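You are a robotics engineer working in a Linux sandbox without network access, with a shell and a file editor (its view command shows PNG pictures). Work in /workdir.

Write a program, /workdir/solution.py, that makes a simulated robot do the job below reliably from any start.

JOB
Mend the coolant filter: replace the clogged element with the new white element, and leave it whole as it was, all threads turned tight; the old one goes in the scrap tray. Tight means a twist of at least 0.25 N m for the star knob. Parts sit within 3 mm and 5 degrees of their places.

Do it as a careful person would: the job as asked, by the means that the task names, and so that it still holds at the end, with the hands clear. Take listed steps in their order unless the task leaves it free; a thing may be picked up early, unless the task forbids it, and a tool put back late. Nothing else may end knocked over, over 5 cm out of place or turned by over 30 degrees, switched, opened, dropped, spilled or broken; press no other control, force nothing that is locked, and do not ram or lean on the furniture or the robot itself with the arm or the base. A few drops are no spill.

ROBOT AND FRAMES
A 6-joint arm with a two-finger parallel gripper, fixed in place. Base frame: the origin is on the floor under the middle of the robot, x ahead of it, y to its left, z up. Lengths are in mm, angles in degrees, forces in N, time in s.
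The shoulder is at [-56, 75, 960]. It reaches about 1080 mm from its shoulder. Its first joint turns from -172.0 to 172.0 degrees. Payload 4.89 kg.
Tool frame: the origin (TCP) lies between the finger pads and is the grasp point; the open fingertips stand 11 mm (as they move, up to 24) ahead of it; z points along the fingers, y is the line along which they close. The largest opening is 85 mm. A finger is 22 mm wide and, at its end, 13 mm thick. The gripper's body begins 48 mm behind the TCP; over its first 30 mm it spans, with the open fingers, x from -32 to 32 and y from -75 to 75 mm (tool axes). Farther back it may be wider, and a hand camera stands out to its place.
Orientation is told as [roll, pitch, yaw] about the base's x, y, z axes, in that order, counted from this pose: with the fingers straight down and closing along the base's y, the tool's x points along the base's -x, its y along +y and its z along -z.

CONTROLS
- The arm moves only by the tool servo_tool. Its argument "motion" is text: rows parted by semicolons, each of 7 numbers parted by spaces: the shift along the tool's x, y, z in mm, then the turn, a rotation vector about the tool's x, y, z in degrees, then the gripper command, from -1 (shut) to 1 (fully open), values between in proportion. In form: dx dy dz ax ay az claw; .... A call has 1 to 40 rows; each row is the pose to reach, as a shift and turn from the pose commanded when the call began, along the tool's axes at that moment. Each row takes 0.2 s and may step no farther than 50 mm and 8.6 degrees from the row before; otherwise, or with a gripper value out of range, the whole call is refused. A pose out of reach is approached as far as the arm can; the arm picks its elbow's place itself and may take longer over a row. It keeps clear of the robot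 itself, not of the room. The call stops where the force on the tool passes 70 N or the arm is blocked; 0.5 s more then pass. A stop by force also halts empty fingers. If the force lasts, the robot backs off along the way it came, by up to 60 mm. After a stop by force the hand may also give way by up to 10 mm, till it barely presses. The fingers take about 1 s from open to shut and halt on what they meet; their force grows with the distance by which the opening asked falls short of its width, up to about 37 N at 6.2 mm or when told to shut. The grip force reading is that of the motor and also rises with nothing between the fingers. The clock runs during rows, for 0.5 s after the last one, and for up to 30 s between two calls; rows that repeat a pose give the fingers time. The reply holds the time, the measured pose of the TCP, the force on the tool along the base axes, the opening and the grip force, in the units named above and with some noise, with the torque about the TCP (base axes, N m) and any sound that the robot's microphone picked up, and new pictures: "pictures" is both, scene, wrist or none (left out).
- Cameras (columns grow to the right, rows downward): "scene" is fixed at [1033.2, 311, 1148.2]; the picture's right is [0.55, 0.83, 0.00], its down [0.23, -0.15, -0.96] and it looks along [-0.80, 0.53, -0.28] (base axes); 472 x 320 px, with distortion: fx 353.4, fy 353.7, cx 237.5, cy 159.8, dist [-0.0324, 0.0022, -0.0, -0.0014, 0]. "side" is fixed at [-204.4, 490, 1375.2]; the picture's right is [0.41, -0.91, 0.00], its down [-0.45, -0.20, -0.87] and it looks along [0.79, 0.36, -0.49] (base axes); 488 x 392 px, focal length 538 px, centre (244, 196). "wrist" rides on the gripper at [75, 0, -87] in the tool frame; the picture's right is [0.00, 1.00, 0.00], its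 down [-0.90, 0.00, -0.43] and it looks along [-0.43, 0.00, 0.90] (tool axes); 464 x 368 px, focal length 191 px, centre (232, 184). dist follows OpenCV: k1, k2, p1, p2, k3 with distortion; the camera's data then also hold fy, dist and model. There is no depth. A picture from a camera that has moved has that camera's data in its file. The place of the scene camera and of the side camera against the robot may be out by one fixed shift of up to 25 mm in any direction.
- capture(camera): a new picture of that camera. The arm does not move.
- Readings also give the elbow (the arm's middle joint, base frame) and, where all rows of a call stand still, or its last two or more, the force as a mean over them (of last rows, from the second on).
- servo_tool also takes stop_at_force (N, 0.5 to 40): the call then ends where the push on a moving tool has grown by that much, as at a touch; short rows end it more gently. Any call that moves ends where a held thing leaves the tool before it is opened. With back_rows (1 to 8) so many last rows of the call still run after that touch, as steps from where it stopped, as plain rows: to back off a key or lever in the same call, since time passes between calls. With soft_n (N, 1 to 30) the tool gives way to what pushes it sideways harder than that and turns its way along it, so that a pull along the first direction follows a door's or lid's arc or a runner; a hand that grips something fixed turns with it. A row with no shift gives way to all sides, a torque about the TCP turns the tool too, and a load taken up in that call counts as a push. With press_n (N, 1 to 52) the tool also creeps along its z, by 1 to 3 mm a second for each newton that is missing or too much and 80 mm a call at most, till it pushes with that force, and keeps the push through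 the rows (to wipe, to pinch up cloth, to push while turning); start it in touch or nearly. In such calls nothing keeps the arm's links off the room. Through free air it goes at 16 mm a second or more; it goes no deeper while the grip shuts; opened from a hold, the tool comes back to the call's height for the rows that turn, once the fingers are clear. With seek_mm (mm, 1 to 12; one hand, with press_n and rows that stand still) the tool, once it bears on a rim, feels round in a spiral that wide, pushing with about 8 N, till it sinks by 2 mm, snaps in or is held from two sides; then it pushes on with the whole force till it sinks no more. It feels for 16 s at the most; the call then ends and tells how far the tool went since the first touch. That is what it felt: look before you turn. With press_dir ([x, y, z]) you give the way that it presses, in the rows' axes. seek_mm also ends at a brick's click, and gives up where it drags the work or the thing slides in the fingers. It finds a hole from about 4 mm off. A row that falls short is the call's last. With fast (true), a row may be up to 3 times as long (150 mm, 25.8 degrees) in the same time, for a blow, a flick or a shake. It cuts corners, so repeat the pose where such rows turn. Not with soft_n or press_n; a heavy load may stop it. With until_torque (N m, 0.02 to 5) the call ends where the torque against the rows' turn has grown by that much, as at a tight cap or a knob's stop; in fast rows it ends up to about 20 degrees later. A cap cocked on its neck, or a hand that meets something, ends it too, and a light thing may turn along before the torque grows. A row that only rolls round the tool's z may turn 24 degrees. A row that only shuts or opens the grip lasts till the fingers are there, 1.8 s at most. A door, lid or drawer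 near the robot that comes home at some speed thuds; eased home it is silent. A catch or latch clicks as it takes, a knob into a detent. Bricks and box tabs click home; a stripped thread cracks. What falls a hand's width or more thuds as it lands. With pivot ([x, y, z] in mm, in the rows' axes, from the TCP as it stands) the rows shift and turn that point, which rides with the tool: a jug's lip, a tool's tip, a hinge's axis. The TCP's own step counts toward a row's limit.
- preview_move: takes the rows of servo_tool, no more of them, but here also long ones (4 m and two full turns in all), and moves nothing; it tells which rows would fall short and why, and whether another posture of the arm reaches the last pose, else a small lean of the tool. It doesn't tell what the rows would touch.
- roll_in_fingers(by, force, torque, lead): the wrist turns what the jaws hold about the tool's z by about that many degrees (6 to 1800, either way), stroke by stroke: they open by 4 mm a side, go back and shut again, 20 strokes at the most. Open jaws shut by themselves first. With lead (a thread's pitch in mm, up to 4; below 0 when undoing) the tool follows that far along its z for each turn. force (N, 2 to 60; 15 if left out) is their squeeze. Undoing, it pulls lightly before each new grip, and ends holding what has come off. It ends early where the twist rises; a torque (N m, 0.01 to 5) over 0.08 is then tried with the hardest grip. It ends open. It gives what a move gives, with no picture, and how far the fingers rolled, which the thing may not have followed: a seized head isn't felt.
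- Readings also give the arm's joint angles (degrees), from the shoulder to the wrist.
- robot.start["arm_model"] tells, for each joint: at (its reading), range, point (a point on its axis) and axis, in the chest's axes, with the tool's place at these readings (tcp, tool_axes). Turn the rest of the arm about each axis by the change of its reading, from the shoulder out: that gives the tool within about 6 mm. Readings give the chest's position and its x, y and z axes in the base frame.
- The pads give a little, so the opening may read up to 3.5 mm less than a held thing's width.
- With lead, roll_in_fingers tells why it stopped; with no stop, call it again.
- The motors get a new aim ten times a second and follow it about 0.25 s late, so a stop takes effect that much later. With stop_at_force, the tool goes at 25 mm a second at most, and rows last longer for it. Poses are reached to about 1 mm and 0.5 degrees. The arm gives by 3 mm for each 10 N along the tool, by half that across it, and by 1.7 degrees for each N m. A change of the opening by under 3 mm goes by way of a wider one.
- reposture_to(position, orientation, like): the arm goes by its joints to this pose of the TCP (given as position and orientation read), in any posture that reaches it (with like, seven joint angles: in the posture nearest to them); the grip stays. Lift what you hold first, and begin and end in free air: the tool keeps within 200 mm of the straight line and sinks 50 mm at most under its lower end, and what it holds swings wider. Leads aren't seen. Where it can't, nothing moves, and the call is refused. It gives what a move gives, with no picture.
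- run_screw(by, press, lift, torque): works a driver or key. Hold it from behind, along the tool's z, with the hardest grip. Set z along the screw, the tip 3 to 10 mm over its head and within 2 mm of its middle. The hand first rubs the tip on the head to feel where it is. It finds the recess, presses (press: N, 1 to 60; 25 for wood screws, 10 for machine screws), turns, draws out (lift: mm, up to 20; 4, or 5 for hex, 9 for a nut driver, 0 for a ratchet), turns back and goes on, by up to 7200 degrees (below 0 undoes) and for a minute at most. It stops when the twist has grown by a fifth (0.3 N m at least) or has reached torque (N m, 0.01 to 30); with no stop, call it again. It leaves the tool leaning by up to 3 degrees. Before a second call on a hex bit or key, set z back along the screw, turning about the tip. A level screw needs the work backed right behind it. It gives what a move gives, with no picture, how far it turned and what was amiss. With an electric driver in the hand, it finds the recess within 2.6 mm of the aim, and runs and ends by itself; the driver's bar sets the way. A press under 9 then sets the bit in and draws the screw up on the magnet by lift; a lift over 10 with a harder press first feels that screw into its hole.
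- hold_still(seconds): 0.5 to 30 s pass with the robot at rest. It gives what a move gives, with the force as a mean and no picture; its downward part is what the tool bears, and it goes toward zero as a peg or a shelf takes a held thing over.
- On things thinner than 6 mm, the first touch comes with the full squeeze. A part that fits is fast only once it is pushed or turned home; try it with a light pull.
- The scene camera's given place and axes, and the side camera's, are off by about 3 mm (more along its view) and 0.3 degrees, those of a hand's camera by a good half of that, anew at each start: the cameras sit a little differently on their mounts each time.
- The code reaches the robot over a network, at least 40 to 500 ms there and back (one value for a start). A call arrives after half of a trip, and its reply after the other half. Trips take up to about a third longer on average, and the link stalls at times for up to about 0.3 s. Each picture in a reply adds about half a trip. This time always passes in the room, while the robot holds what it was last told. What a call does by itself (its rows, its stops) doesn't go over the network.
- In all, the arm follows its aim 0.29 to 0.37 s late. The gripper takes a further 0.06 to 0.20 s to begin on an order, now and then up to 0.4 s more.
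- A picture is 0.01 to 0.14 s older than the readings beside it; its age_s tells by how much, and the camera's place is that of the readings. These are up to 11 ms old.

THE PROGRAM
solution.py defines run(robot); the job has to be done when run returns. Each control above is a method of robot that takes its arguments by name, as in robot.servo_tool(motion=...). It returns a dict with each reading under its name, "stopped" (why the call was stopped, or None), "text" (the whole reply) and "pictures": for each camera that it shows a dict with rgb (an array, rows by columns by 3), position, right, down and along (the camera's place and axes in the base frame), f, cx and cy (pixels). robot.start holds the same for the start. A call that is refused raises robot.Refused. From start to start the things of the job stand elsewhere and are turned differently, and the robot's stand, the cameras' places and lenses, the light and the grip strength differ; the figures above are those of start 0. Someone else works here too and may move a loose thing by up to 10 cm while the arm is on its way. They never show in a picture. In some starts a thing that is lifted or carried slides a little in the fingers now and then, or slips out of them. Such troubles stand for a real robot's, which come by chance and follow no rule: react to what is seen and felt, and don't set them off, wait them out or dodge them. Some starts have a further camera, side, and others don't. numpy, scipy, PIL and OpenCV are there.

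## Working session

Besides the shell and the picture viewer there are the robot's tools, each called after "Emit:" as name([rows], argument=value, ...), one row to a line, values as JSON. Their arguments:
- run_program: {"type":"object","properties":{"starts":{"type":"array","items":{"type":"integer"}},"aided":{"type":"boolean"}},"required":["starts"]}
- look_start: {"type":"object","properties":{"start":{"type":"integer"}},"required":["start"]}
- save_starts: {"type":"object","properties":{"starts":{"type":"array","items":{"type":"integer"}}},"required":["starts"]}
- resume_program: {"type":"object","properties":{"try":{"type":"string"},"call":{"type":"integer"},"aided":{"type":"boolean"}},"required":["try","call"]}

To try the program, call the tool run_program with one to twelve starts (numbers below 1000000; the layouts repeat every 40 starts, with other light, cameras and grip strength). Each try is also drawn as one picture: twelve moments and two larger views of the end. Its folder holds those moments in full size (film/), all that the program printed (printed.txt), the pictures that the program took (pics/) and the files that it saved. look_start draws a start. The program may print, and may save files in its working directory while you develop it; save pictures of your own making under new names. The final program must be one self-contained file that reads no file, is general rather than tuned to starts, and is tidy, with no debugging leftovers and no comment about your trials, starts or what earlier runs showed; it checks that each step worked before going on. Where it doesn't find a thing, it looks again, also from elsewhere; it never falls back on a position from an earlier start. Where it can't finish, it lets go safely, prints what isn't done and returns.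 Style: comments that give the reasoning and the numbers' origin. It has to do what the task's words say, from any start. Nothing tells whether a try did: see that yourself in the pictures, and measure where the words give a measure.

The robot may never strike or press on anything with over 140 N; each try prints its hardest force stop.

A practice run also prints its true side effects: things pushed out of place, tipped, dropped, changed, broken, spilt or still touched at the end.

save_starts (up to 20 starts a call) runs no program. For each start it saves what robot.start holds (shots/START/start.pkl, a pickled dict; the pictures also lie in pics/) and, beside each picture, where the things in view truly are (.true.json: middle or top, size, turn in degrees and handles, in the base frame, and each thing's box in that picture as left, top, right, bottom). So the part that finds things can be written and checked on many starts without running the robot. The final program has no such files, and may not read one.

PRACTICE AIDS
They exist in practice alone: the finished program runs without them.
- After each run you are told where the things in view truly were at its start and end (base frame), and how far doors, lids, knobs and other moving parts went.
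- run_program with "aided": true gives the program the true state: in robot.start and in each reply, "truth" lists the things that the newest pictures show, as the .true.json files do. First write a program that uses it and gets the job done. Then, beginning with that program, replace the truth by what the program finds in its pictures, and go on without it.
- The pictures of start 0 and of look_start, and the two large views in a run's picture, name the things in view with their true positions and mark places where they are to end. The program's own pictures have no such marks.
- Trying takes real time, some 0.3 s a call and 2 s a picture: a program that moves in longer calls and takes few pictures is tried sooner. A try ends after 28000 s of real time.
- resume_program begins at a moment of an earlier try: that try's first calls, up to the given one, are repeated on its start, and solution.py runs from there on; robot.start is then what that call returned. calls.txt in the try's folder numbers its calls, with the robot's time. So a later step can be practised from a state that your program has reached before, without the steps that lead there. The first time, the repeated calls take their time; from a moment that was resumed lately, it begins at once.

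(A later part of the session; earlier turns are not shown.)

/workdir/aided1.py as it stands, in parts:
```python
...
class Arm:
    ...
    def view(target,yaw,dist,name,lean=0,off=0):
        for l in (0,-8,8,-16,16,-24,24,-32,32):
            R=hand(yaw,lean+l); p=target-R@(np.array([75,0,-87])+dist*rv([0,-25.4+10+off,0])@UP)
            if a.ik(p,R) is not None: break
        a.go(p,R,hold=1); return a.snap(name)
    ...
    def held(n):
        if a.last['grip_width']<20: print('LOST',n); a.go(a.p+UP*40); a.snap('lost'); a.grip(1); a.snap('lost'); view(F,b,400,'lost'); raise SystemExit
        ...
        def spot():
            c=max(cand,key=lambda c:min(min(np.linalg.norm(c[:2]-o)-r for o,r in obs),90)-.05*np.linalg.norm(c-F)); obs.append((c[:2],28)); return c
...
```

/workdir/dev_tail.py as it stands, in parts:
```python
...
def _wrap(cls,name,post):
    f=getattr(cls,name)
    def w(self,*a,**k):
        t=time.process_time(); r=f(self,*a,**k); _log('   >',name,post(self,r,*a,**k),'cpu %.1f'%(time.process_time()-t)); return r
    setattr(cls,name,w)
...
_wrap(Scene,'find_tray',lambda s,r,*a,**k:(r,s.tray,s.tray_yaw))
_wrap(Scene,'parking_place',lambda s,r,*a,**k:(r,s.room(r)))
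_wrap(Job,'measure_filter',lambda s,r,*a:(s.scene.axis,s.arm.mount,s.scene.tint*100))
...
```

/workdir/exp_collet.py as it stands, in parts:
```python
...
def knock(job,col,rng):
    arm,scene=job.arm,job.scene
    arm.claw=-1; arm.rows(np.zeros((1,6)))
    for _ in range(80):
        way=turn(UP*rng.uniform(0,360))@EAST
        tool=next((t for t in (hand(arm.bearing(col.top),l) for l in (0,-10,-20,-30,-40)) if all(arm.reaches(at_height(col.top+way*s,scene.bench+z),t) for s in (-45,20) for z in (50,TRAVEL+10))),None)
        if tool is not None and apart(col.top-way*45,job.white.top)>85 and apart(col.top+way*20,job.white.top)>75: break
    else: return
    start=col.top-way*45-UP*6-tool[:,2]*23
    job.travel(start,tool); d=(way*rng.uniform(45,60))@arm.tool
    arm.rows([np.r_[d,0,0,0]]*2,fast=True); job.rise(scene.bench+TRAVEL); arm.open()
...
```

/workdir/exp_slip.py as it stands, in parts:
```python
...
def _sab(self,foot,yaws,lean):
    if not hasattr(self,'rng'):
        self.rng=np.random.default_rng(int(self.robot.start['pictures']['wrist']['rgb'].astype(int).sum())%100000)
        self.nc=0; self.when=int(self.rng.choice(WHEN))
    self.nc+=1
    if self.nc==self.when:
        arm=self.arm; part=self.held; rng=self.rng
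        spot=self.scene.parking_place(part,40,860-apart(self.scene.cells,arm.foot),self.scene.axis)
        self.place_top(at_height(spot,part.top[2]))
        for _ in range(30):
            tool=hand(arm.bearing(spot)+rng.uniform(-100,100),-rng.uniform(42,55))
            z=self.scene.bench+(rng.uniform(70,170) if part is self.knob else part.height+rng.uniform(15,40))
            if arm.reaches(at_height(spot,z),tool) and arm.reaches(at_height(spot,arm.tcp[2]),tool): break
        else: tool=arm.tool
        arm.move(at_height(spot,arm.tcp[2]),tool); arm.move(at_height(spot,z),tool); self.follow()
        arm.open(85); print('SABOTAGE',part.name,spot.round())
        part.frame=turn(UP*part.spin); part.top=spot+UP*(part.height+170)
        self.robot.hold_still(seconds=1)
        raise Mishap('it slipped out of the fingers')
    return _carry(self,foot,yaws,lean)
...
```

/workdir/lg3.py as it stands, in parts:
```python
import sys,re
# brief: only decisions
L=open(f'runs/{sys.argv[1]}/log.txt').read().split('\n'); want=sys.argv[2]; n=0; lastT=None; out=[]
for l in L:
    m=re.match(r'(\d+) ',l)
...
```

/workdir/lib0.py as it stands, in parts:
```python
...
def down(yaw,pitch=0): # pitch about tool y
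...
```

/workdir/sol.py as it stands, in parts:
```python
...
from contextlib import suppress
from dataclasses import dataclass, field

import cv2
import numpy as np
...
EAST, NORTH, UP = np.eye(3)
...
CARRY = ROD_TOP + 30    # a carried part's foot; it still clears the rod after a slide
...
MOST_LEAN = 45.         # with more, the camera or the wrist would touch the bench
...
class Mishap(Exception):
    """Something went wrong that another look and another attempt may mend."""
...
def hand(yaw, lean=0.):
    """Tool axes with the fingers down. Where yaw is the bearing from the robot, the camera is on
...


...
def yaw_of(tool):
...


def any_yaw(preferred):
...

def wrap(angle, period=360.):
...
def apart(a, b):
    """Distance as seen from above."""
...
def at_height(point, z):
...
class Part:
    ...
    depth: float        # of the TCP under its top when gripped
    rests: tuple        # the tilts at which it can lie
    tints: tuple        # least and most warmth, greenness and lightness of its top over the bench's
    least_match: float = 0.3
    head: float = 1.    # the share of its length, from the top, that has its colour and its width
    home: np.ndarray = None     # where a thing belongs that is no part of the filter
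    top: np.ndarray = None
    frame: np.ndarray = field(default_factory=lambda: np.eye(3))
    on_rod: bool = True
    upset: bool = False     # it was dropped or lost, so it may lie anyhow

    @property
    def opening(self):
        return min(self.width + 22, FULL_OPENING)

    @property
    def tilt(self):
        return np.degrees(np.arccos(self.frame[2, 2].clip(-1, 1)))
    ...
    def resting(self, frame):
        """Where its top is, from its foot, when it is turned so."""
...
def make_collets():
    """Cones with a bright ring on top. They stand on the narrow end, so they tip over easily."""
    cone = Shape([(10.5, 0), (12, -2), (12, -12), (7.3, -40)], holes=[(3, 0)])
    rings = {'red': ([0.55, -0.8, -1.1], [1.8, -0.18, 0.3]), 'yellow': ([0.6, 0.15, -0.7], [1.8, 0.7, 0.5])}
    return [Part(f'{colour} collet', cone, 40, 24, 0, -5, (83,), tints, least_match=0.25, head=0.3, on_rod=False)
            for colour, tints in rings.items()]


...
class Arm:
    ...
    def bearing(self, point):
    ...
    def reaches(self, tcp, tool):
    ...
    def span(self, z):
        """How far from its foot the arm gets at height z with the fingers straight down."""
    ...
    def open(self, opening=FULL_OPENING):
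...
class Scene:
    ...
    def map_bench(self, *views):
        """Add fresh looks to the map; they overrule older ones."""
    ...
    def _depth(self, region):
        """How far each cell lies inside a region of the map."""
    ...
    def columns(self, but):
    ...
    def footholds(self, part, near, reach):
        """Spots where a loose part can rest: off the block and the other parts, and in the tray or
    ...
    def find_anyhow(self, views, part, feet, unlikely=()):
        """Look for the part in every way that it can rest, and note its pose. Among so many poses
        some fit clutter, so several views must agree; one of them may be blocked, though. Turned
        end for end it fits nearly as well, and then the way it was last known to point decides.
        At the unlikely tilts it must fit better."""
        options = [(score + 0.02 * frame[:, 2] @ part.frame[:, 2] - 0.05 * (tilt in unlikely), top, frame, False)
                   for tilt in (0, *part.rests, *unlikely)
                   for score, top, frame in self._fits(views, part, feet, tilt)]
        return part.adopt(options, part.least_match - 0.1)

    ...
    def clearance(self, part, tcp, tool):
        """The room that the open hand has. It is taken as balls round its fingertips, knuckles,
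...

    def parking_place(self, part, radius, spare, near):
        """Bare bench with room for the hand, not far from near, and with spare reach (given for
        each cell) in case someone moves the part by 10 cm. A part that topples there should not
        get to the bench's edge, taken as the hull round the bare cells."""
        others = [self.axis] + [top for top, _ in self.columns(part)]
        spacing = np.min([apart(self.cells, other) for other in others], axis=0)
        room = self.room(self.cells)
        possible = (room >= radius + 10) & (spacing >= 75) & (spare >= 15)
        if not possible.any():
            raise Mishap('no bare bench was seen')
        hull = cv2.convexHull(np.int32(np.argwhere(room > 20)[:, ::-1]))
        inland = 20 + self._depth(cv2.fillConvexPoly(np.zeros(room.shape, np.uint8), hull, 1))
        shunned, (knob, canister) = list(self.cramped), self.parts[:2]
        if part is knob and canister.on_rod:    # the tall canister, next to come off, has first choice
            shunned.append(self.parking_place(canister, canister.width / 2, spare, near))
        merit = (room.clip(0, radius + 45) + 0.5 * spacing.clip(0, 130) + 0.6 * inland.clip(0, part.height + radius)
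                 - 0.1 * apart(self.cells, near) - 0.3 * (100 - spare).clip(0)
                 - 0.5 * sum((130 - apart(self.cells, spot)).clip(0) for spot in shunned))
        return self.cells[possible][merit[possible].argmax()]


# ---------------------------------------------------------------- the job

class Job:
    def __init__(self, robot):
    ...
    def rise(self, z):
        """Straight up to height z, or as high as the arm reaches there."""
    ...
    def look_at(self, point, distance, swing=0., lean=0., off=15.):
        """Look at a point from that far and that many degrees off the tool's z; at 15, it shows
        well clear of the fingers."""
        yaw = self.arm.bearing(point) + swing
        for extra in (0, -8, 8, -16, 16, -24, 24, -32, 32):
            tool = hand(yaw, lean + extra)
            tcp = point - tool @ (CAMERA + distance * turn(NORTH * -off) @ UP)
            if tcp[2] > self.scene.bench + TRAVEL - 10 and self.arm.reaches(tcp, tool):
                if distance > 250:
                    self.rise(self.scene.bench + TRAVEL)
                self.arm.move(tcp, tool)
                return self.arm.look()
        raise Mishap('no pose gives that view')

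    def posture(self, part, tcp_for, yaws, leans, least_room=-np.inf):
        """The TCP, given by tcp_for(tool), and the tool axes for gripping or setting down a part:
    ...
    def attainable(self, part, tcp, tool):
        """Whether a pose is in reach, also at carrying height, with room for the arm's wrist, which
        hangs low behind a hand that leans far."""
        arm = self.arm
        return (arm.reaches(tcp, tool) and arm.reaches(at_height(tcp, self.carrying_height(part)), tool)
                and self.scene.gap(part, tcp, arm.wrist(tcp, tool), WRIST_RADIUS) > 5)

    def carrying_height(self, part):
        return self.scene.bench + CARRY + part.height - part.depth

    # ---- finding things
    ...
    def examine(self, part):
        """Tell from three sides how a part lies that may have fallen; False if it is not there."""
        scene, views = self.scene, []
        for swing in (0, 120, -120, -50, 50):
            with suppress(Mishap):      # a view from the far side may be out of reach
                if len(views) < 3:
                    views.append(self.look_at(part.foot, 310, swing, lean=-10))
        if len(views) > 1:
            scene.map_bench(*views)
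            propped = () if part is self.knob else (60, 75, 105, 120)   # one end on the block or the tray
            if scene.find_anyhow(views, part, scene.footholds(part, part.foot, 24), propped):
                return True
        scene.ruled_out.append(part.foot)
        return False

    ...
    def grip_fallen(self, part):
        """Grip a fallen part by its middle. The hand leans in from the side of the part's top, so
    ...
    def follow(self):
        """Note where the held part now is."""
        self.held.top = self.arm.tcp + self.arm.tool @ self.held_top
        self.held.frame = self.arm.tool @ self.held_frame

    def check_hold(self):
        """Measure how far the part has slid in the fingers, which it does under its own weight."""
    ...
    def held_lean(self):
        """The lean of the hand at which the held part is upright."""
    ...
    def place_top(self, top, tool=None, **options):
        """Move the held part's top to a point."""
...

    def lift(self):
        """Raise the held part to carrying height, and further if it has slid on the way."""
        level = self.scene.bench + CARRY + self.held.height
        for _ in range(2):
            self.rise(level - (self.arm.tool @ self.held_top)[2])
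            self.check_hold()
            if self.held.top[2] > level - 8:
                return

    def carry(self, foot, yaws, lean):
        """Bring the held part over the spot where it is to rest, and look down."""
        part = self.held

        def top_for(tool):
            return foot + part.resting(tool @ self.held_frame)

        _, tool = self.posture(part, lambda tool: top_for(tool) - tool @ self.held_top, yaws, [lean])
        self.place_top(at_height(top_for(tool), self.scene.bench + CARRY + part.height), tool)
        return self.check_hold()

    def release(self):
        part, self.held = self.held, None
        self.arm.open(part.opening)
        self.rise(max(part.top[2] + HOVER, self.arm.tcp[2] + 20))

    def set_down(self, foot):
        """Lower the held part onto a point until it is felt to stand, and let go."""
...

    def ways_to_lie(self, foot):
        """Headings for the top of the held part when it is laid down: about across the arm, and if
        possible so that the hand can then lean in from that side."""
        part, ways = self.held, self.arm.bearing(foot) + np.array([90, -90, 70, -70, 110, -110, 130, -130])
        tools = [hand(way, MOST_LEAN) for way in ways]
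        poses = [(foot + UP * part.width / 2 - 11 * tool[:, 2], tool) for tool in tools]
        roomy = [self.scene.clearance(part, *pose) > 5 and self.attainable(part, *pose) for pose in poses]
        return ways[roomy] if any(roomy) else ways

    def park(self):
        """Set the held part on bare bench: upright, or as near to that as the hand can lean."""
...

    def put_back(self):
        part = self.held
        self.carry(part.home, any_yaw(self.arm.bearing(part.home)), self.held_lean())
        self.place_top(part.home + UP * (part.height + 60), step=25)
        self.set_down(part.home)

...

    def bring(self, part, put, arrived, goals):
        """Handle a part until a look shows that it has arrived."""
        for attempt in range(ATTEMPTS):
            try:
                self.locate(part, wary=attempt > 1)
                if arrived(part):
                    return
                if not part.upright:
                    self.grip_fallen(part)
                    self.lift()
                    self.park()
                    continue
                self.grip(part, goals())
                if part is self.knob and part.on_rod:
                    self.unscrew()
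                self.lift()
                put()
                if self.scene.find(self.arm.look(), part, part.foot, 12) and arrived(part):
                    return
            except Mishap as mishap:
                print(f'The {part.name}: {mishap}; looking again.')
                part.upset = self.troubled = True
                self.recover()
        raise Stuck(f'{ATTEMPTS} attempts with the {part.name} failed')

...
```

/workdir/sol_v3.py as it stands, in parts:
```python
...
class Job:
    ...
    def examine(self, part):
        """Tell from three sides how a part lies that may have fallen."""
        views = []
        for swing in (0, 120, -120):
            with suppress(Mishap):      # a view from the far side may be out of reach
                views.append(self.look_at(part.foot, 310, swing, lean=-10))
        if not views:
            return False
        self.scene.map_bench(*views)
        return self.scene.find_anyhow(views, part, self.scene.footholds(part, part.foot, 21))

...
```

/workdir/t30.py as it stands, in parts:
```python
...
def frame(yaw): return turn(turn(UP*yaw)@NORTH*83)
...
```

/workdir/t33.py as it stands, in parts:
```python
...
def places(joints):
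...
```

```bash
cd /workdir; python3 lg3.py 038_start23 star 200 | sed -n '/SABOTAGE/,$p' | cut -c1-200 | tail -n +41 | head -30; python3 - <<'E'
s=open('sol.py').read()
def rep(a,b,n=1):
    global s
    assert s.count(a)==n,(a,s.count(a)); s=s.replace(a,b)
rep('head=0.3','head=0.2')
rep('''        """Look at a point from that far and that many degrees off the tool's z; at 15, it shows
        well clear of the fingers."""
        yaw = self.arm.bearing(point) + swing
        for extra in (0, -8, 8, -16, 16, -24, 24, -32, 32):
            tool = hand(yaw, lean + extra)
''','''        """Look at a point from that far and that many degrees off the tool's z; at 15, it shows
        well clear of the fingers. Lean and swing give way as far as the arm's reach demands."""
        for share, extra in product((1, 0.7, 0.4), (0, -8, 8, -16, 16, -24, 24, -32, 32)):
            tool = hand(self.arm.bearing(point) + share * swing, lean + extra)
''')
rep('''from dataclasses import dataclass, field
''','''from dataclasses import dataclass, field
from itertools import product
''')
rep('''        for swing in (0, 120, -120, -50, 50):
            with suppress(Mishap):      # a view from the far side may be out of reach
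                if len(views) < 3:
                    views.append(self.look_at(part.foot, 310, swing, lean=-10))
''','''        for swing in (0, 120, -120):
            with suppress(Mishap):      # a view may be out of reach
                views.append(self.look_at(part.foot, 310, swing, lean=-10))
''')
rep('''            if scene.find_anyhow(views, part, scene.footholds(part, part.foot, 24), propped):
''','''            reach = 24 + part.height * (1 - part.head)      # its body may lie either way from its head
            if scene.find_anyhow(views, part, scene.footholds(part, part.foot, reach), propped):
''')
rep('''    on_rod: bool = True
''','''    last_held: np.ndarray = field(default_factory=UP.copy)      # the way its top pointed then
    on_rod: bool = True
''')
rep('''        end for end it fits nearly as well, and then the way it was last known to point decides.''',
    '''        end for end it fits nearly as well, and then the way it pointed when last held decides.''')
rep('''0.02 * frame[:, 2] @ part.frame[:, 2]''','''0.03 * frame[:, 2] @ part.last_held''')
rep('''        self.held.frame = self.arm.tool @ self.held_frame
''','''        self.held.frame = self.arm.tool @ self.held_frame
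        self.held.last_held = self.held.frame[:, 2]
''')
open('sol.py','w').write(s)
E
python3 -c "import sol"; python3 t32.py 2>&1 | cut -c1-200
```

```text
  267> posture ('star knob', 30, 45, 'room', (22.6))
272 grip_fallen/take/shut 669.7 [565.2, -345.9, 767.0] [-0.2, 44.7, -5.4] F [0.11, -0.05, 0.23] w 42.4 
  274 T ('star kno', [557.0, -346.0, 953.0], 180)
  274> parking_place (([ 680. , -390.1,  740. ]), float32(75.9845))
  274> parking_place (([ 550. , -430.1,  740. ]), float32(60.0))
  274> posture ('star knob', 92, -45, 'room', (-28.0))
  276 T ('star kno', [546.0, -436.0, 941.0], 91)
278 set_down/place_top/move 686.5 [535.5, -446.1, 767.7] [-0.1, -45.2, 48.9] F [0.0, -0.1, 1.0] w 42.0 ['stopped in row 2: the force on the tool changed by as much a']
  279 T ('star kno', [545.0, -435.0, 760.0], 91)
  284 T ('star kno', [547.0, -437.0, 759.0], 90)
  289> find_anyhow ('star knob', True_, 2616, ([ 494.6, -304.9,  759.1]), 'foot', ([ 488.6, -304.8,  740. ]), 'tilt', 89, -1, 'spin', 88, [0.12, 0.52, 0.5])
  296> find_anyhow ('star knob', False_, 289, ([ 494.6, -304.9,  759.1]), 'foot', ([ 488.6, -304.8,  740. ]), 'tilt', 89, -1, 'spin', 88, None)
  298> find_anyhow ('star knob', True_, 3359, ([ 893.2, -638. ,  763.5]), 'foot', ([ 888.5, -637.2,  740. ]), 'tilt', 53, -9, 'spin', -9, [0.31, 0.46, 0.23])
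  300> find_anyhow ('star knob', False_, 2084, ([ 893.2, -638. ,  763.5]), 'foot', ([ 888.5, -637.2,  740. ]), 'tilt', 53, -9, 'spin', -9, None)
  302> find_anyhow ('star knob', True_, 3224, ([ 618.6, -766.2,  763.5]), 'foot', ([ 618.8, -761.5,  740. ]), 'tilt', 51, -92, 'spin', -13, [0.4, 0.2, 0.37])
  310> find_anyhow ('star knob', True_, 289, ([ 627.1, -760.9,  760.2]), 'foot', ([ 627.1, -766.9,  740. ]), 'tilt', 90, 90, 'spin', 0, [0.12, 0.25, 0.62])
  310> posture ('star knob', -37, -24, 'room', (-13.0))
314 grip_fallen/take/move 873.9 [627.9, -762.5, 787.9] [0.2, -24.2, -90.1] F [0.2, -0.4, -0.4] w 60.3 ['stopped in row 2: the force on the tool changed by as much a']
PRINT The star knob: the open hand touched something; looking again.
  321> find_anyhow ('star knob', False_, 2202, ([ 627.1, -760.9,  760.2]), 'foot', ([ 627.1, -766.9,  740. ]), 'tilt', 90, 90, 'spin', 0, None)
  323> find_anyhow ('star knob', False_, 3337, ([ 627.1, -760.9,  760.2]), 'foot', ([ 627.1, -766.9,  740. ]), 'tilt', 90, 90, 'spin', 0, None)
  325> find_anyhow ('star knob', True_, 3278, ([ 597.8, -837.3,  763.1]), 'foot', ([ 597.8, -832.5,  740. ]), 'tilt', 53, -89, 'spin', 8, [0.39, 0.41, 0.33])
PRINT Stopped, as the star knob was not found. Not done: tighten the knob, check that the clogged element is still in th
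start14red 83 3 3 upright fits [0.29, 0.17, 0.29] survey (True, 83, -168, 0.1, 0.25) examine (True, 83, -169, 0.8, 0.26)
start14yel 83 1 3 upright fits [0.22] survey (False, 0, 0, 17.6, -0.07) examine (True, 83, -46, 1.3, 0.28)
start17red 83 3 3 upright fits [0.15, 0.26, 0.09] survey (True, 83, -22, 2.8, 0.19) examine (True, 83, -21, 2.5, 0.23)
start17yel 0 1 3 upright fits [0.43] survey (False, 0, 0, 34.6, -0.02) examine (True, 0, -175, 0.5, 0.5)
start2red 83 3 3 upright fits [0.25, 0.29, 0.09] survey (True, 83, 40, 7.5, 0.22) examine (True, 83, -45, 0.6, 0.3)
start2yel 0 1 3 upright fits [0.47] survey (False, 0, 0, 29.5, -0.05) examine (True, 0, -23, 1.0, 0.52)
start28red 83 3 3 upright fits [0.33, 0.18, 0.17] survey (True, 83, -108, 0.8, 0.26) examine (True, 83, -103, 0.9, 0.22)
start28yel 83 1 3 upright fits [0.19] survey (False, 0, 0, 19.0, -0.02) examine (True, 83, 162, 1.4, 0.27)
start3red 83 3 3 upright fits [0.33, 0.21, 0.13] survey (True, 83, -95, 8.0, 0.2) examine (True, 83, -172, 1.1, 0.29)
start3yel 0 1 3 upright fits [0.5] survey (False, 0, 0, 33.7, 0.02) examine (True, 0, 166, 0.5, 0.53)
start5red 83 3 3 upright fits [0.36, 0.14, 0.22] survey (True, 82, -161, 2.2, 0.28) examine (True, 83, -162, 1.3, 0.25)
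start5yel 83 1 3 upright fits [0.12] survey (False, 0, 0, 18.8, 0.01) examine (True, 83, 108, 1.7, 0.25)
```

```bash
cd /workdir; python3 - <<'E'
s=open('sol.py').read()
def rep(a,b,n=1):
    global s
    assert s.count(a)==n,(a,s.count(a)); s=s.replace(a,b)
rep('''                    self.grip_fallen(part)
                    self.lift()
                    self.park()
                    continue
''','''                    self.stand_up(part)
                    continue
''')
rep('''    def bring(self, part, put, arrived, goals):
''','''    def stand_up(self, part):
        """Turn a fallen part by up to a right angle at a time, until it stands or is lost from view."""
        for _ in range(3):
            self.grip_fallen(part)
            self.lift()
            self.park()
            if part.upright or not self.examine(part) or part.upright:
                return

    def bring(self, part, put, arrived, goals):
''')
rep('''            if part.upright or not self.examine(part) or part.upright:
                return
''','''            still_lies = not part.upright and self.examine(part) and not part.upright
            if not still_lies:
                return
''')
open('sol.py','w').write(s)
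E
sed -i 's/^WHEN=.*/WHEN=[1,2,5,5,6,6]/' exp_slip.py
cat sol.py dev_tail.py exp_slip.py > solution.py; python3 -c "import solution"; awk 'length>120' sol.py
```

```text
(no output)
```

Emit:
run_program(starts=[23,21,3,10,18,25,29,35,33,13], aided=true)

```text
start 23: the program ran to its end; ended at 1052 s after 383 calls; force stops 0; side effects: none; picture: runs/039_start23/film.png
truly, at the start (base frame, mm): white element middle [713.0, -596.0, 776.0], turned -75.0 degrees; filter canister middle [645.0, -530.0, 827.0], turned -90.0 degrees; star knob middle [645.0, -530.0, 887.0], turned -90.0 degrees; filter scrap tray top [655.0, -700.0, 744.0], turned -90.0 degrees; black air tube middle [657.0, -240.0, 743.0]
truly, at the end (base frame, mm): white element middle [645.0, -531.0, 822.0], turned -46.0 degrees; filter canister middle [592.0, -340.0, 787.0], turned -150.0 degrees; star knob middle [754.0, -323.0, 753.0], turned 110.0 degrees; clogged element middle [657.0, -697.0, 780.0], turned -97.0 degrees; filter scrap tray top [655.0, -700.0, 744.0], turned -90.0 degrees; black air tube middle [657.0, -240.0, 743.0]; red-ringed collet middle [785.0, -375.0, 760.0], turned -92.0 degrees; green air tube middle [662.0, -168.0, 743.0]; black tube plug middle [791.0, -259.0, 747.0], turned -90.0 degrees; black tube plug middle [791.0, -221.0, 747.0], turned -90.0 degrees; green tube plug middle [791.0, -187.0, 747.0], turned -90.0 degrees; green tube plug middle [791.0, -149.0, 747.0], turned -90.0 degrees; scrap tray middle [655.0, -700.0, 755.0], turned -90.0 degrees; yellow-ringed collet middle [845.0, -615.0, 760.0], turned -92.0 degrees
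The canister: it slipped out of the fingers; looking again.
SABOTAGE canister [ 625. -380.  740.]
The canister: it slipped out of the fingers; looking again.
The canister: something is in its way; looking again.
Setting the canister aside: a pose is out of reach.
The canister: it slipped out of the fingers; looking again.
The canister: a pose is out of reach; looking again.
Setting the canister aside: a pose is out of reach.
The canister: a pose is out of reach; looking again.
Setting the canister aside: a pose is out of reach.
The canister: a pose is out of reach; looking again.
Setting the canister aside: a pose is out of reach.
The canister: it slipped out of the fingers; looking again.
Stopped, as 10 attempts with the canister failed. Not done: fit the canister, tighten the knob, check that the clogged element is still in the tray, check that the collets still stand.

start 21: the program ran to its end; ended at 546 s after 266 calls; force stops 1, the hardest at 72 N; side effects: none; picture: runs/039_start21/film.png
truly, at the start (base frame, mm): white element middle [532.0, 726.0, 776.0], turned -33.0 degrees; filter canister middle [530.0, 595.0, 827.0], turned 0.0 degrees; star knob middle [530.0, 595.0, 887.0], turned 0.0 degrees; filter scrap tray top [700.0, 605.0, 744.0], turned 0.0 degrees
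truly, at the end (base frame, mm): white element middle [529.0, 596.0, 822.0], turned -39.0 degrees; filter canister middle [531.0, 595.0, 827.0], turned 7.0 degrees; star knob middle [530.0, 595.0, 887.0], turned -103.0 degrees; clogged element middle [693.0, 609.0, 780.0], turned -8.0 degrees; filter scrap tray top [700.0, 605.0, 744.0], turned 0.0 degrees; yellow-ringed collet middle [615.0, 795.0, 760.0], turned -2.0 degrees; red-ringed collet middle [375.0, 735.0, 760.0], turned -2.0 degrees; filter leaflet middle [593.0, 956.0, 873.0], turned -1.0 degrees; scrap tray middle [700.0, 605.0, 755.0], turned 0.0 degrees; black tube plug middle [259.0, 741.0, 747.0], turned 0.0 degrees; black air tube middle [240.0, 607.0, 743.0]; black tube plug middle [221.0, 741.0, 747.0], turned 0.0 degrees
The star knob: the hand ran into something; looking again.
The filter is mended; the knob was tightened with 0.44 N m.

start 3: the program ran to its end; ended at 797 s after 351 calls; force stops 0; side effects: none; picture: runs/039_start3/film.png
truly, at the start (base frame, mm): white element middle [629.0, -242.0, 776.0], turned -113.0 degrees; filter canister middle [695.0, -380.0, 827.0], turned -90.0 degrees; star knob middle [695.0, -380.0, 887.0], turned -90.0 degrees; filter scrap tray top [705.0, -550.0, 744.0], turned -90.0 degrees
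truly, at the end (base frame, mm): white element middle [695.0, -381.0, 822.0], turned -106.0 degrees; filter canister middle [695.0, -379.0, 827.0], turned -91.0 degrees; star knob middle [695.0, -380.0, 887.0], turned 175.0 degrees; clogged element middle [707.0, -549.0, 780.0], turned -99.0 degrees; filter scrap tray top [705.0, -550.0, 744.0], turned -90.0 degrees; yellow-ringed collet middle [895.0, -465.0, 760.0], turned -92.0 degrees; filter leaflet middle [1041.0, -435.0, 873.0], turned -94.0 degrees; scrap tray middle [705.0, -550.0, 755.0], turned -90.0 degrees; red-ringed collet middle [836.0, -225.0, 760.0], turned -92.0 degrees
SABOTAGE star knob [ 745. -200.  740.]
The star knob: it slipped out of the fingers; looking again.
The star knob: something is in its way; looking again.
The filter is mended; the knob was tightened with 0.47 N m.

start 10: the program ran to its end; ended at 589 s after 298 calls; force stops 0; side effects: none; picture: runs/039_start10/film.png
truly, at the start (base frame, mm): white element middle [252.0, 749.0, 776.0], turned 4.0 degrees; filter canister middle [380.0, 695.0, 827.0], turned 0.0 degrees; star knob middle [380.0, 695.0, 887.0], turned 0.0 degrees; filter scrap tray top [550.0, 705.0, 744.0], turned 0.0 degrees
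truly, at the end (base frame, mm): white element middle [381.0, 694.0, 822.0], turned 9.0 degrees; filter canister middle [381.0, 695.0, 827.0], turned -130.0 degrees; star knob middle [380.0, 695.0, 887.0], turned -150.0 degrees; clogged element middle [546.0, 708.0, 780.0], turned -11.0 degrees; filter scrap tray top [550.0, 705.0, 744.0], turned 0.0 degrees; yellow-ringed collet middle [465.0, 895.0, 760.0], turned -2.0 degrees; scrap tray middle [550.0, 705.0, 755.0], turned 0.0 degrees; red-ringed collet middle [225.0, 835.0, 760.0], turned -2.0 degrees; filter leaflet middle [395.0, 1082.0, 873.0], turned -4.0 degrees; black tube plug middle [109.0, 841.0, 747.0], turned 0.0 degrees
SABOTAGE canister [255. 765. 739.]
The canister: it slipped out of the fingers; looking again.
The canister: it is no longer where it was; looking again.
The filter is mended; the knob was tightened with 0.49 N m.

start 18: the program ran to its end; ended at 691 s after 345 calls; force stops 0; side effects: none; picture: runs/039_start18/film.png
truly, at the start (base frame, mm): white element middle [480.0, 597.0, 776.0], turned -110.0 degrees; filter canister middle [530.0, 695.0, 827.0], turned 0.0 degrees; star knob middle [530.0, 695.0, 887.0], turned 0.0 degrees; filter scrap tray top [700.0, 705.0, 744.0], turned 0.0 degrees
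truly, at the end (base frame, mm): white element middle [531.0, 694.0, 822.0], turned -109.0 degrees; filter canister middle [531.0, 695.0, 827.0], turned 0.0 degrees; star knob middle [530.0, 695.0, 887.0], turned 23.0 degrees; clogged element middle [695.0, 709.0, 780.0], turned -8.0 degrees; filter scrap tray top [700.0, 705.0, 744.0], turned 0.0 degrees; yellow-ringed collet middle [615.0, 895.0, 760.0], turned -2.0 degrees; red-ringed collet middle [375.0, 835.0, 760.0], turned -2.0 degrees; scrap tray middle [700.0, 705.0, 755.0], turned 0.0 degrees; filter leaflet middle [508.0, 1075.0, 873.0], turned -5.0 degrees; black tube plug middle [259.0, 841.0, 747.0], turned 0.0 degrees; black air tube middle [240.0, 707.0, 743.0]
SABOTAGE star knob [425. 605. 739.]
The star knob: it slipped out of the fingers; looking again.
The filter is mended; the knob was tightened with 0.41 N m.

start 25: the program ran to its end; ended at 630 s after 288 calls; force stops 0; side effects: none; picture: runs/039_start25/film.png
truly, at the start (base frame, mm): white element middle [432.0, 714.0, 776.0], turned 80.0 degrees; filter canister middle [530.0, 645.0, 827.0], turned 0.0 degrees; star knob middle [530.0, 645.0, 887.0], turned 0.0 degrees; filter scrap tray top [700.0, 655.0, 744.0], turned 0.0 degrees; brass valve middle [884.0, -75.0, 872.0], turned -130.0 degrees
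truly, at the end (base frame, mm): white element middle [529.0, 646.0, 822.0], turned 57.0 degrees; filter canister middle [531.0, 645.0, 827.0], turned 0.0 degrees; star knob middle [530.0, 645.0, 887.0], turned -40.0 degrees; clogged element middle [693.0, 656.0, 780.0], turned -7.0 degrees; filter scrap tray top [700.0, 655.0, 744.0], turned 0.0 degrees; yellow-ringed collet middle [615.0, 845.0, 760.0], turned -2.0 degrees; red-ringed collet middle [375.0, 785.0, 760.0], turned -2.0 degrees; scrap tray middle [700.0, 655.0, 755.0], turned 0.0 degrees; filter leaflet middle [467.0, 1014.0, 873.0], turned 4.0 degrees; black tube plug middle [259.0, 791.0, 747.0], turned 0.0 degrees; black air tube middle [240.0, 657.0, 743.0]
SABOTAGE star knob [350. 695. 740.]
The star knob: it slipped out of the fingers; looking again.
The filter is mended; the knob was tightened with 0.40 N m.

start 29: the program ran to its end; ended at 599 s after 295 calls; force stops 0; side effects: none; picture: runs/039_start29/film.png
truly, at the start (base frame, mm): white element middle [549.0, -501.0, 776.0], turned -53.0 degrees; filter canister middle [645.0, -480.0, 827.0], turned -90.0 degrees; star knob middle [645.0, -480.0, 887.0], turned -90.0 degrees; filter scrap tray top [655.0, -650.0, 744.0], turned -90.0 degrees; black air tube middle [657.0, -190.0, 743.0]
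truly, at the end (base frame, mm): white element middle [644.0, -481.0, 822.0], turned -47.0 degrees; filter canister middle [646.0, -480.0, 827.0], turned -135.0 degrees; star knob middle [645.0, -480.0, 887.0], turned 167.0 degrees; clogged element middle [658.0, -650.0, 780.0], turned -98.0 degrees; filter scrap tray top [655.0, -650.0, 744.0], turned -90.0 degrees; yellow-ringed collet middle [845.0, -565.0, 760.0], turned -92.0 degrees; filter leaflet middle [1007.0, -479.0, 873.0], turned -95.0 degrees; red-ringed collet middle [795.0, -335.0, 760.0], turned -89.0 degrees; scrap tray middle [655.0, -650.0, 755.0], turned -90.0 degrees; black tube plug middle [791.0, -209.0, 747.0], turned -90.0 degrees
SABOTAGE canister [ 720. -280.  739.]
The canister: it slipped out of the fingers; looking again.
The star knob: it is no longer where it was; looking again.
The filter is mended; the knob was tightened with 0.40 N m.

start 35: the program ran to its end; ended at 516 s after 271 calls; force stops 0; side effects: none; picture: runs/039_start35/film.png
truly, at the start (base frame, mm): white element middle [701.0, 331.0, 776.0], turned 109.0 degrees; filter canister middle [795.0, 188.0, 827.0], turned -45.0 degrees; star knob middle [795.0, 188.0, 887.0], turned -45.0 degrees; filter scrap tray top [923.0, 74.0, 744.0], turned -45.0 degrees; black air tube middle [598.0, 401.0, 743.0]
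truly, at the end (base frame, mm): white element middle [797.0, 188.0, 822.0], turned 108.0 degrees; filter canister middle [795.0, 188.0, 827.0], turned -45.0 degrees; star knob middle [795.0, 188.0, 887.0], turned -139.0 degrees; clogged element middle [924.0, 79.0, 780.0], turned -54.0 degrees; filter scrap tray top [923.0, 74.0, 744.0], turned -45.0 degrees; yellow-ringed collet middle [997.0, 269.0, 760.0], turned -47.0 degrees; red-ringed collet middle [785.0, 396.0, 760.0], turned -47.0 degrees; scrap tray middle [923.0, 74.0, 755.0], turned -45.0 degrees; filter leaflet middle [1025.0, 462.0, 873.0], turned -45.0 degrees; black tube plug middle [707.0, 482.0, 747.0], turned -45.0 degrees; black air tube middle [598.0, 401.0, 743.0]
The white element: it is no longer where it was; looking again.
SABOTAGE star knob [601. 273. 739.]
The star knob: it slipped out of the fingers; looking again.
The filter is mended; the knob was tightened with 0.37 N m.

start 33: the program ran to its end; ended at 347 s after 170 calls; force stops 0; side effects: canister on the floor; picture: runs/039_start33/film.png
truly, at the start (base frame, mm): white element middle [324.0, 612.0, 776.0], turned -61.0 degrees; filter canister middle [530.0, 645.0, 827.0], turned 0.0 degrees; star knob middle [530.0, 645.0, 887.0], turned 0.0 degrees; filter scrap tray top [700.0, 655.0, 744.0], turned 0.0 degrees
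truly, at the end (base frame, mm): white element middle [531.0, 646.0, 822.0], turned -75.0 degrees; filter canister middle [1711.0, -1089.0, 28.0], turned -14.0 degrees; star knob middle [439.0, 548.0, 753.0], turned -109.0 degrees; clogged element middle [696.0, 658.0, 780.0], turned -4.0 degrees; filter scrap tray top [700.0, 655.0, 744.0], turned 0.0 degrees; black air tube middle [237.0, 657.0, 743.0]; red-ringed collet middle [375.0, 785.0, 760.0], turned -2.0 degrees; black tube plug middle [259.0, 791.0, 747.0], turned 1.0 degrees; green air tube middle [168.0, 662.0, 743.0]; black tube plug middle [221.0, 791.0, 747.0], turned 0.0 degrees; green tube plug middle [187.0, 791.0, 747.0], turned 0.0 degrees; green tube plug middle [149.0, 791.0, 747.0], turned 0.0 degrees
SABOTAGE canister [335. 625. 740.]
The canister: it slipped out of the fingers; looking again.
Stopped, as the canister was not found. Not done: fit the canister, tighten the knob, check that the clogged element is still in the tray, check that the collets still stand.

start 13: the program ran to its end; ended at 433 s after 203 calls; force stops 0; side effects: filter knob on the floor; picture: runs/039_start13/film.png
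truly, at the start (base frame, mm): white element middle [387.0, 609.0, 776.0], turned -45.0 degrees; filter canister middle [380.0, 695.0, 827.0], turned 0.0 degrees; star knob middle [380.0, 695.0, 887.0], turned 0.0 degrees; filter scrap tray top [550.0, 705.0, 744.0], turned 0.0 degrees
truly, at the end (base frame, mm): white element middle [381.0, 695.0, 822.0], turned -42.0 degrees; filter canister middle [380.0, 695.0, 827.0], turned -1.0 degrees; star knob middle [420.0, 679.0, 19.0], turned -78.0 degrees; clogged element middle [544.0, 708.0, 780.0], turned -10.0 degrees; filter scrap tray top [550.0, 705.0, 744.0], turned 0.0 degrees; red-ringed collet middle [225.0, 835.0, 760.0], turned -2.0 degrees; black air tube middle [90.0, 707.0, 743.0]; black tube plug middle [109.0, 841.0, 747.0], turned 0.0 degrees; black tube plug middle [71.0, 841.0, 747.0], turned 0.0 degrees; green air tube middle [18.0, 712.0, 743.0]; green tube plug middle [37.0, 841.0, 747.0], turned 0.0 degrees; green tube plug middle [-1.0, 841.0, 747.0], turned 0.0 degrees; yellow-ringed collet middle [465.0, 895.0, 760.0], turned -2.0 degrees
SABOTAGE star knob [200. 630. 739.]
The star knob: it slipped out of the fingers; looking again.
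Stopped, as the star knob was not found. Not done: tighten the knob, check that the clogged element is still in the tray, check that the collets still stand.
```

```bash
cd /workdir; grep -B1 "ran into" runs/039_start21/log.txt | cut -c1-200; python3 lg3.py 039_start23 "canister" 300 > /tmp/a.txt; python3 lg3.py 039_start23 "filter c" 300 | grep " T " > /tmp/b.txt; sed -n '/SABOTAGE/,$p' /tmp/a.txt | cut -c1-190 | head -44
```

```text
173 screw_on/_sab/move 332.6 [462.7, 727.5, 874.4] [-8.4, -45.4, 115.2] F [-4.2, 3.8, 4.1] Mz -0.22 w 37.7 ['stops so far: 1, the hardest at 72 N', 'stopped in row 4: the force on the tool passed its 
PRINT The star knob: the hand ran into something; looking again.
PRINT SABOTAGE canister [ 625. -380.  740.]
PRINT The canister: it slipped out of the fingers; looking again.
  203> find ('canister', True_, 130, ([ 598.7, -310.7,  836.2]), 'tilt', 7, -161, 'spin', -99, False, 0.59)
  210> find_anyhow ('canister', True_, 289, ([ 600.4, -309.7,  739.6]), 'foot', ([ 600.5, -309.7,  739.6]), 'tilt', 180, 164, 'spin', -81, [0.33, 0.48, 0.36])
  210> posture ('canister', -81, 45, 'room', (24.9))
215 grip_fallen/take/shut 513.4 [598.3, -316.6, 811.3] [-0.3, 45.1, -111.3] F [0.01, -0.06, 0.11] w 55.3 
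  217> parking_place (([ 645. , -405.2,  739.6]), float32(60.0))
  217> posture ('canister', 112, -45, 'room', (-27.2))
222 set_down/place_top/move 533.7 [638.2, -427.7, 828.7] [-0.4, -44.6, 75.6] F [-0.1, 0.3, -0.4] w 55.3 ['stopped in row 1: the force on the tool changed by as much a']
PRINT The canister: something is in its way; looking again.
  225> parking_place (([ 770. , -470.2,  739.6]), float32(75.9845))
  225> posture ('canister', 92, -45, 'room', (-27.2))
PRINT Setting the canister aside: a pose is out of reach.
226 recover/place_top/move 549.0 [638.2, -428.2, 829.9] [-0.5, -44.5, 75.7] F [-1.9, -0.4, -0.6] w 55.3 ['stopped in row 6: the force on the tool changed by as much a']
  235> find_anyhow ('canister', True_, 2134, ([ 659.3, -370.5,  767.3]), 'foot', ([ 660.4, -417.5,  739.6]), 'tilt', 90, 91, 'spin', -179, [0.26, 0.32, 0.28])
  242> find_anyhow ('canister', True_, 289, ([ 660.9, -371. ,  767.4]), 'foot', ([ 660.4, -418. ,  739.6]), 'tilt', 90, 89, 'spin', 179, [0.26, 0.34, 0.27])
  242> posture ('canister', 124, 45, 'room', (19.6))
248 grip_fallen/take/shut 623.2 [660.0, -409.7, 774.8] [0.1, 45.0, 89.3] F [-0.15, -0.05, 0.04] w 54.2 
249 lift/rise/move 626.5 [660.0, -409.1, 971.7] [0.2, 45.0, 89.4] F [0.2, 0.1, -1.1] w 0.3 ['stopped in row 13: the held thing left the tool; the command']
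PRINT The canister: it slipped out of the fingers; looking again.
  258> find_anyhow ('canister', True_, 2452, ([ 721.3, -236.4,  770.4]), 'foot', ([ 711.8, -282.4,  739.6]), 'tilt', 88, 78, 'spin', 169, [0.3, 0.26, 0.3])
  265> find_anyhow ('canister', True_, 284, ([ 721.3, -236.4,  768. ]), 'foot', ([ 712.1, -282.4,  739.6]), 'tilt', 90, 79, 'spin', 169, [0.27, 0.29, 0.2])
  265> posture ('canister', 102, 0, 'room', (-0.9))
271 grip_fallen/take/shut 699.3 [711.6, -283.1, 778.6] [-0.2, -0.1, 78.7] F [0.03, -0.12, 0.19] w 54.1 
  273> parking_place (([ 770. , -470.2,  739.6]), float32(75.0))
  273> posture ('canister', 90, 0, 'room', (30.1))
277 set_down/place_top/move 714.8 [769.0, -471.3, 778.4] [0.3, 0.2, 57.0] F [-0.8, 0.2, -1.5] w 54.1 ['stopped in row 2: the force on the tool changed by as much a']
  288> find_anyhow ('canister', True_, 289, ([ 794.9, -430.6,  767.3]), 'foot', ([ 769.6, -470.2,  739.6]), 'tilt', 90, 57, 'spin', 147, [0.32, 0.32, 0.26])
  288> posture ('canister', 90, 45, 'room', (14.9))
293 grip_fallen/take/shut 763.5 [773.5, -463.2, 775.4] [-0.1, 44.8, 57.6] F [0.05, 0.1, -0.17] w 54.1 
  295> parking_place (([ 595. , -340.2,  739.6]), float32(75.0))
  295> posture ('canister', 106, -45, 'room', (17.6))
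299 set_down/place_top/move 779.7 [592.7, -346.6, 799.3] [0.0, -45.1, 72.7] F [-0.3, 0.1, -2.1] w 54.1 ['stopped in row 2: the force on the tool changed by as much a']
  305> find ('canister', True_, 130, ([ 594.1, -337.7,  833.6]), 'tilt', 0, '', 'spin', 160, False, 0.41)
  312> find_anyhow ('canister', True_, 289, ([ 594.9, -338.4,  739.6]), 'foot', ([ 594.9, -338.4,  739.6]), 'tilt', 180, 137, 'spin', 20, [0.29, 0.48, 0.33])
  312> posture ('canister', 142, 45, 'room', (38.4))
317 grip_fallen/take/shut 834.5 [591.3, -330.8, 810.9] [0.1, 44.8, 110.3] F [-0.08, 0.03, 0.15] w 55.4 
  319> parking_place (([ 770. , -470.2,  739.6]), float32(75.9845))
  319> posture ('canister', 92, -45, 'room', (-26.5))
PRINT The canister: a pose is out of reach; looking again.
  320> parking_place (([ 770. , -470.2,  739.6]), float32(75.9845))
  320> posture ('canister', 92, -45, 'room', (-26.5))
PRINT Setting the canister aside: a pose is out of reach.
  326> find ('canister', True_, 130, ([ 594.2, -339.7,  833.6]), 'tilt', 0, '', 'spin', 20, False, 0.4)
```

```bash
cd /workdir; python3 - <<'E'
s=open('sol.py').read()
def rep(a,b,n=1):
    global s
    assert s.count(a)==n,(a,s.count(a)); s=s.replace(a,b)
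def between(a,b,new):
    global s
    i=s.index(a); j=s.index(b,i); s=s[:i]+new+s[j:]

between('''    def parking_place(self''','''

# ---------------------------------------------------------------- the job''','''    def parking_places(self, part, radius, spare, near):
        """Spots of bare bench, the best first: with room round them, not far from near, and with
        spare reach (given for each cell) in case someone moves the part by 10 cm. A part that
        topples there should not get to the bench's edge, taken as the hull round the bare cells."""
        others = [self.axis] + [top for top, _ in self.columns(part)]
        spacing = np.min([apart(self.cells, other) for other in others], axis=0)
        room = self.room(self.cells)
        possible = (room >= radius + 10) & (spacing >= 75) & (spare >= 15)
        if not possible.any():
            return []
        hull = cv2.convexHull(np.int32(np.argwhere(room > 20)[:, ::-1]))
        inland = 20 + self._depth(cv2.fillConvexPoly(np.zeros(room.shape, np.uint8), hull, 1))
        shunned, (knob, canister), places = list(self.cramped), self.parts[:2], []
        if part is knob and canister.on_rod:    # the tall canister, next to come off, has first choice
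            shunned += self.parking_places(canister, canister.width / 2, spare, near)[:1]
        merit = (room.clip(0, radius + 45) + 0.5 * spacing.clip(0, 130) + 0.6 * inland.clip(0, part.height + radius)
                 - 0.1 * apart(self.cells, near) - 0.3 * (100 - spare).clip(0)
                 - 0.5 * sum((130 - apart(self.cells, spot)).clip(0) for spot in shunned))
        while possible.any() and len(places) < 30:
            places.append(self.cells[possible][merit[possible].argmax()])
            possible &= apart(self.cells, places[-1]) > 25
        return places
''')

rep('''        return (arm.reaches(tcp, tool) and arm.reaches(at_height(tcp, self.carrying_height(part)), tool)
''','''        return (arm.reaches(tcp, tool) and arm.reaches(at_height(tcp, self.carrying_height(part, tool)), tool)
''')
rep('''    def carrying_height(self, part):
        return self.scene.bench + CARRY + part.height - part.depth
''','''    def carrying_height(self, part, tool=None):
        """The TCP's height when this part is carried: as it is now held, else upright by its top."""
        if part is self.held and tool is not None:
            return self.scene.bench + CARRY + (part.resting(tool @ self.held_frame) - tool @ self.held_top)[2]
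        return self.scene.bench + CARRY + part.height - part.depth
''')
between('''    def lift(self):''','''    def release(self):''','''    def lift(self):
        """Raise the held part to carrying height, and further if it has slid on the way."""
        for _ in range(2):
            self.rise(self.carrying_height(self.held, self.arm.tool))
            self.check_hold()
            if self.held.foot[2] > self.scene.bench + CARRY - 8:
                return

    def resting_posture(self, foot, yaws, lean, least_room=-np.inf):
        """The TCP and the tool axes with which the held part would rest on a spot."""
        def tcp_for(tool):
            return foot + self.held.resting(tool @ self.held_frame) - tool @ self.held_top

        return self.posture(self.held, tcp_for, yaws, [lean], least_room)

    def carry(self, foot, yaws, lean):
        """Bring the held part over the spot where it is to rest, and look down."""
        tcp, tool = self.resting_posture(foot, yaws, lean)
        self.place_top(at_height(tcp, self.carrying_height(self.held, tool)) + tool @ self.held_top, tool)
        return self.check_hold()

''')
between('''    def ways_to_lie(self''','''    def put_back(self):''','''    def can_lean_in(self, foot, toward):
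        """Whether the hand could lean in to the held part if that lay there, its top that way."""
        part, tool = self.held, hand(toward, MOST_LEAN)
        tcp = foot + UP * part.width / 2 - 11 * tool[:, 2]
        return self.scene.clearance(part, tcp, tool) > 8 and self.attainable(part, tcp, tool)

    def berth(self, near, radius, lean, lying):
        """A parking place and the hand's yaw there. If possible it leaves the hand room to let go,
        and to lean in again where the part is left lying."""
        arm, scene = self.arm, self.scene
        spare = arm.span(self.carrying_height(self.canister)) - apart(scene.cells, arm.foot)
        for choosy, foot in product((True, False), scene.parking_places(self.held, radius, spare, near)):
            yaws = any_yaw(arm.bearing(foot))
            if lying and choosy:
                yaws = [way + 180 * (self.held_lean() > 0) for way in yaws if self.can_lean_in(foot, way)]
            with suppress(Mishap):
                return foot, yaw_of(self.resting_posture(foot, yaws, lean, 4 if choosy else -np.inf)[1])
        raise Mishap('no bare bench was seen')

    def park(self):
        """Set the held part on bare bench: upright, or as near to that as the hand can lean."""
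        scene, part, square_on = self.scene, self.held, self.held_lean()
        tilt = next((tilt for tilt in (0, *part.rests) if abs(square_on) - tilt < MOST_LEAN + 5), part.rests[-1])
        radius = max(part.width, part.height if tilt % 180 else 0) / 2
        foot, lean = scene.axis, square_on - np.sign(square_on) * tilt
        for _ in range(2):      # twice if something has been put there meanwhile
            foot, yaw = self.berth(foot, radius, lean, lying=tilt > 0)
            scene.map_bench(self.carry(foot, [yaw], lean))
            if scene.room(foot) > radius + 5:
                break
        self.place_top(foot + part.resting(part.frame) + UP * 60, step=25)
        self.set_down(foot)

''')
open('sol.py','w').write(s)
d=open('dev_tail.py').read()
d=d.replace("_wrap(Scene,'parking_place',lambda s,r,*a,**k:(r,s.room(r)))","_wrap(Job,'berth',lambda s,r,*a,**k:('parking',r[0],round(wrap(r[1]-s.arm.bearing(r[0]))),s.scene.room(r[0])))")
open('dev_tail.py','w').write(d)
e=open('exp_slip.py').read()
e=e.replace("spot=self.scene.parking_place(part,40,860-apart(self.scene.cells,arm.foot),self.scene.axis)","spot=self.scene.parking_places(part,40,860-apart(self.scene.cells,arm.foot),self.scene.axis)[0]")
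e=e.replace("for z in","for z in").replace("if arm.reaches(at_height(spot,z),tool) and","if arm.reaches(at_height(spot,z),tool) and self.scene.clearance(part,at_height(spot,z),tool)>10 and self.attainable(part,at_height(spot,z),tool) and")
open('exp_slip.py','w').write(e)
E
python3 -c "import sol"; awk 'length>120' sol.py; grep -n "carrying_height" sol.py; sed -n '/def check_hold/,/def held_lean/p' sol.py
```

```text
784:        return (arm.reaches(tcp, tool) and arm.reaches(at_height(tcp, self.carrying_height(part, tool)), tool)
787:    def carrying_height(self, part, tool=None):
941:            return all(arm.reaches(at_height(goal, self.carrying_height(part)), hand(arm.bearing(goal), lean))
1031:            self.rise(self.carrying_height(self.held, self.arm.tool))
1046:        self.place_top(at_height(tcp, self.carrying_height(self.held, tool)) + tool @ self.held_top, tool)
1079:        spare = arm.span(self.carrying_height(self.canister)) - apart(scene.cells, arm.foot)
    def check_hold(self):
        """Measure how far the part has slid in the fingers, which it does under its own weight."""
        part, view = self.held, self.arm.look()
        self.follow()
        slides = np.arange(-20, 40, 0.5)
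        scores = view.match(part.shape, part.top - slides[:, None] * UP, part.frame)
        slide = slides[scores.argmax()]
        if part.upright and abs(slide) > 2.5 and scores.max() > 0.3:    # less is within the fit's error
            part.top = part.top - slide * UP
            self.held_top = (part.top - view.tcp) @ view.tool
        view.hide(part.shape, part.top, part.frame)
        return view

    def held_lean(self):
```

```bash
cd /workdir; sed -i "s/raise Mishap('no bare bench was seen')/raise Mishap('there is no room for it on the bench')/" sol.py
sed -i 's/^WHEN=.*/WHEN=[2,2,5,5,5,6,4]/' exp_slip.py
cat sol.py dev_tail.py exp_slip.py > solution.py; python3 -c "import solution"
```

```text
(no output)
```

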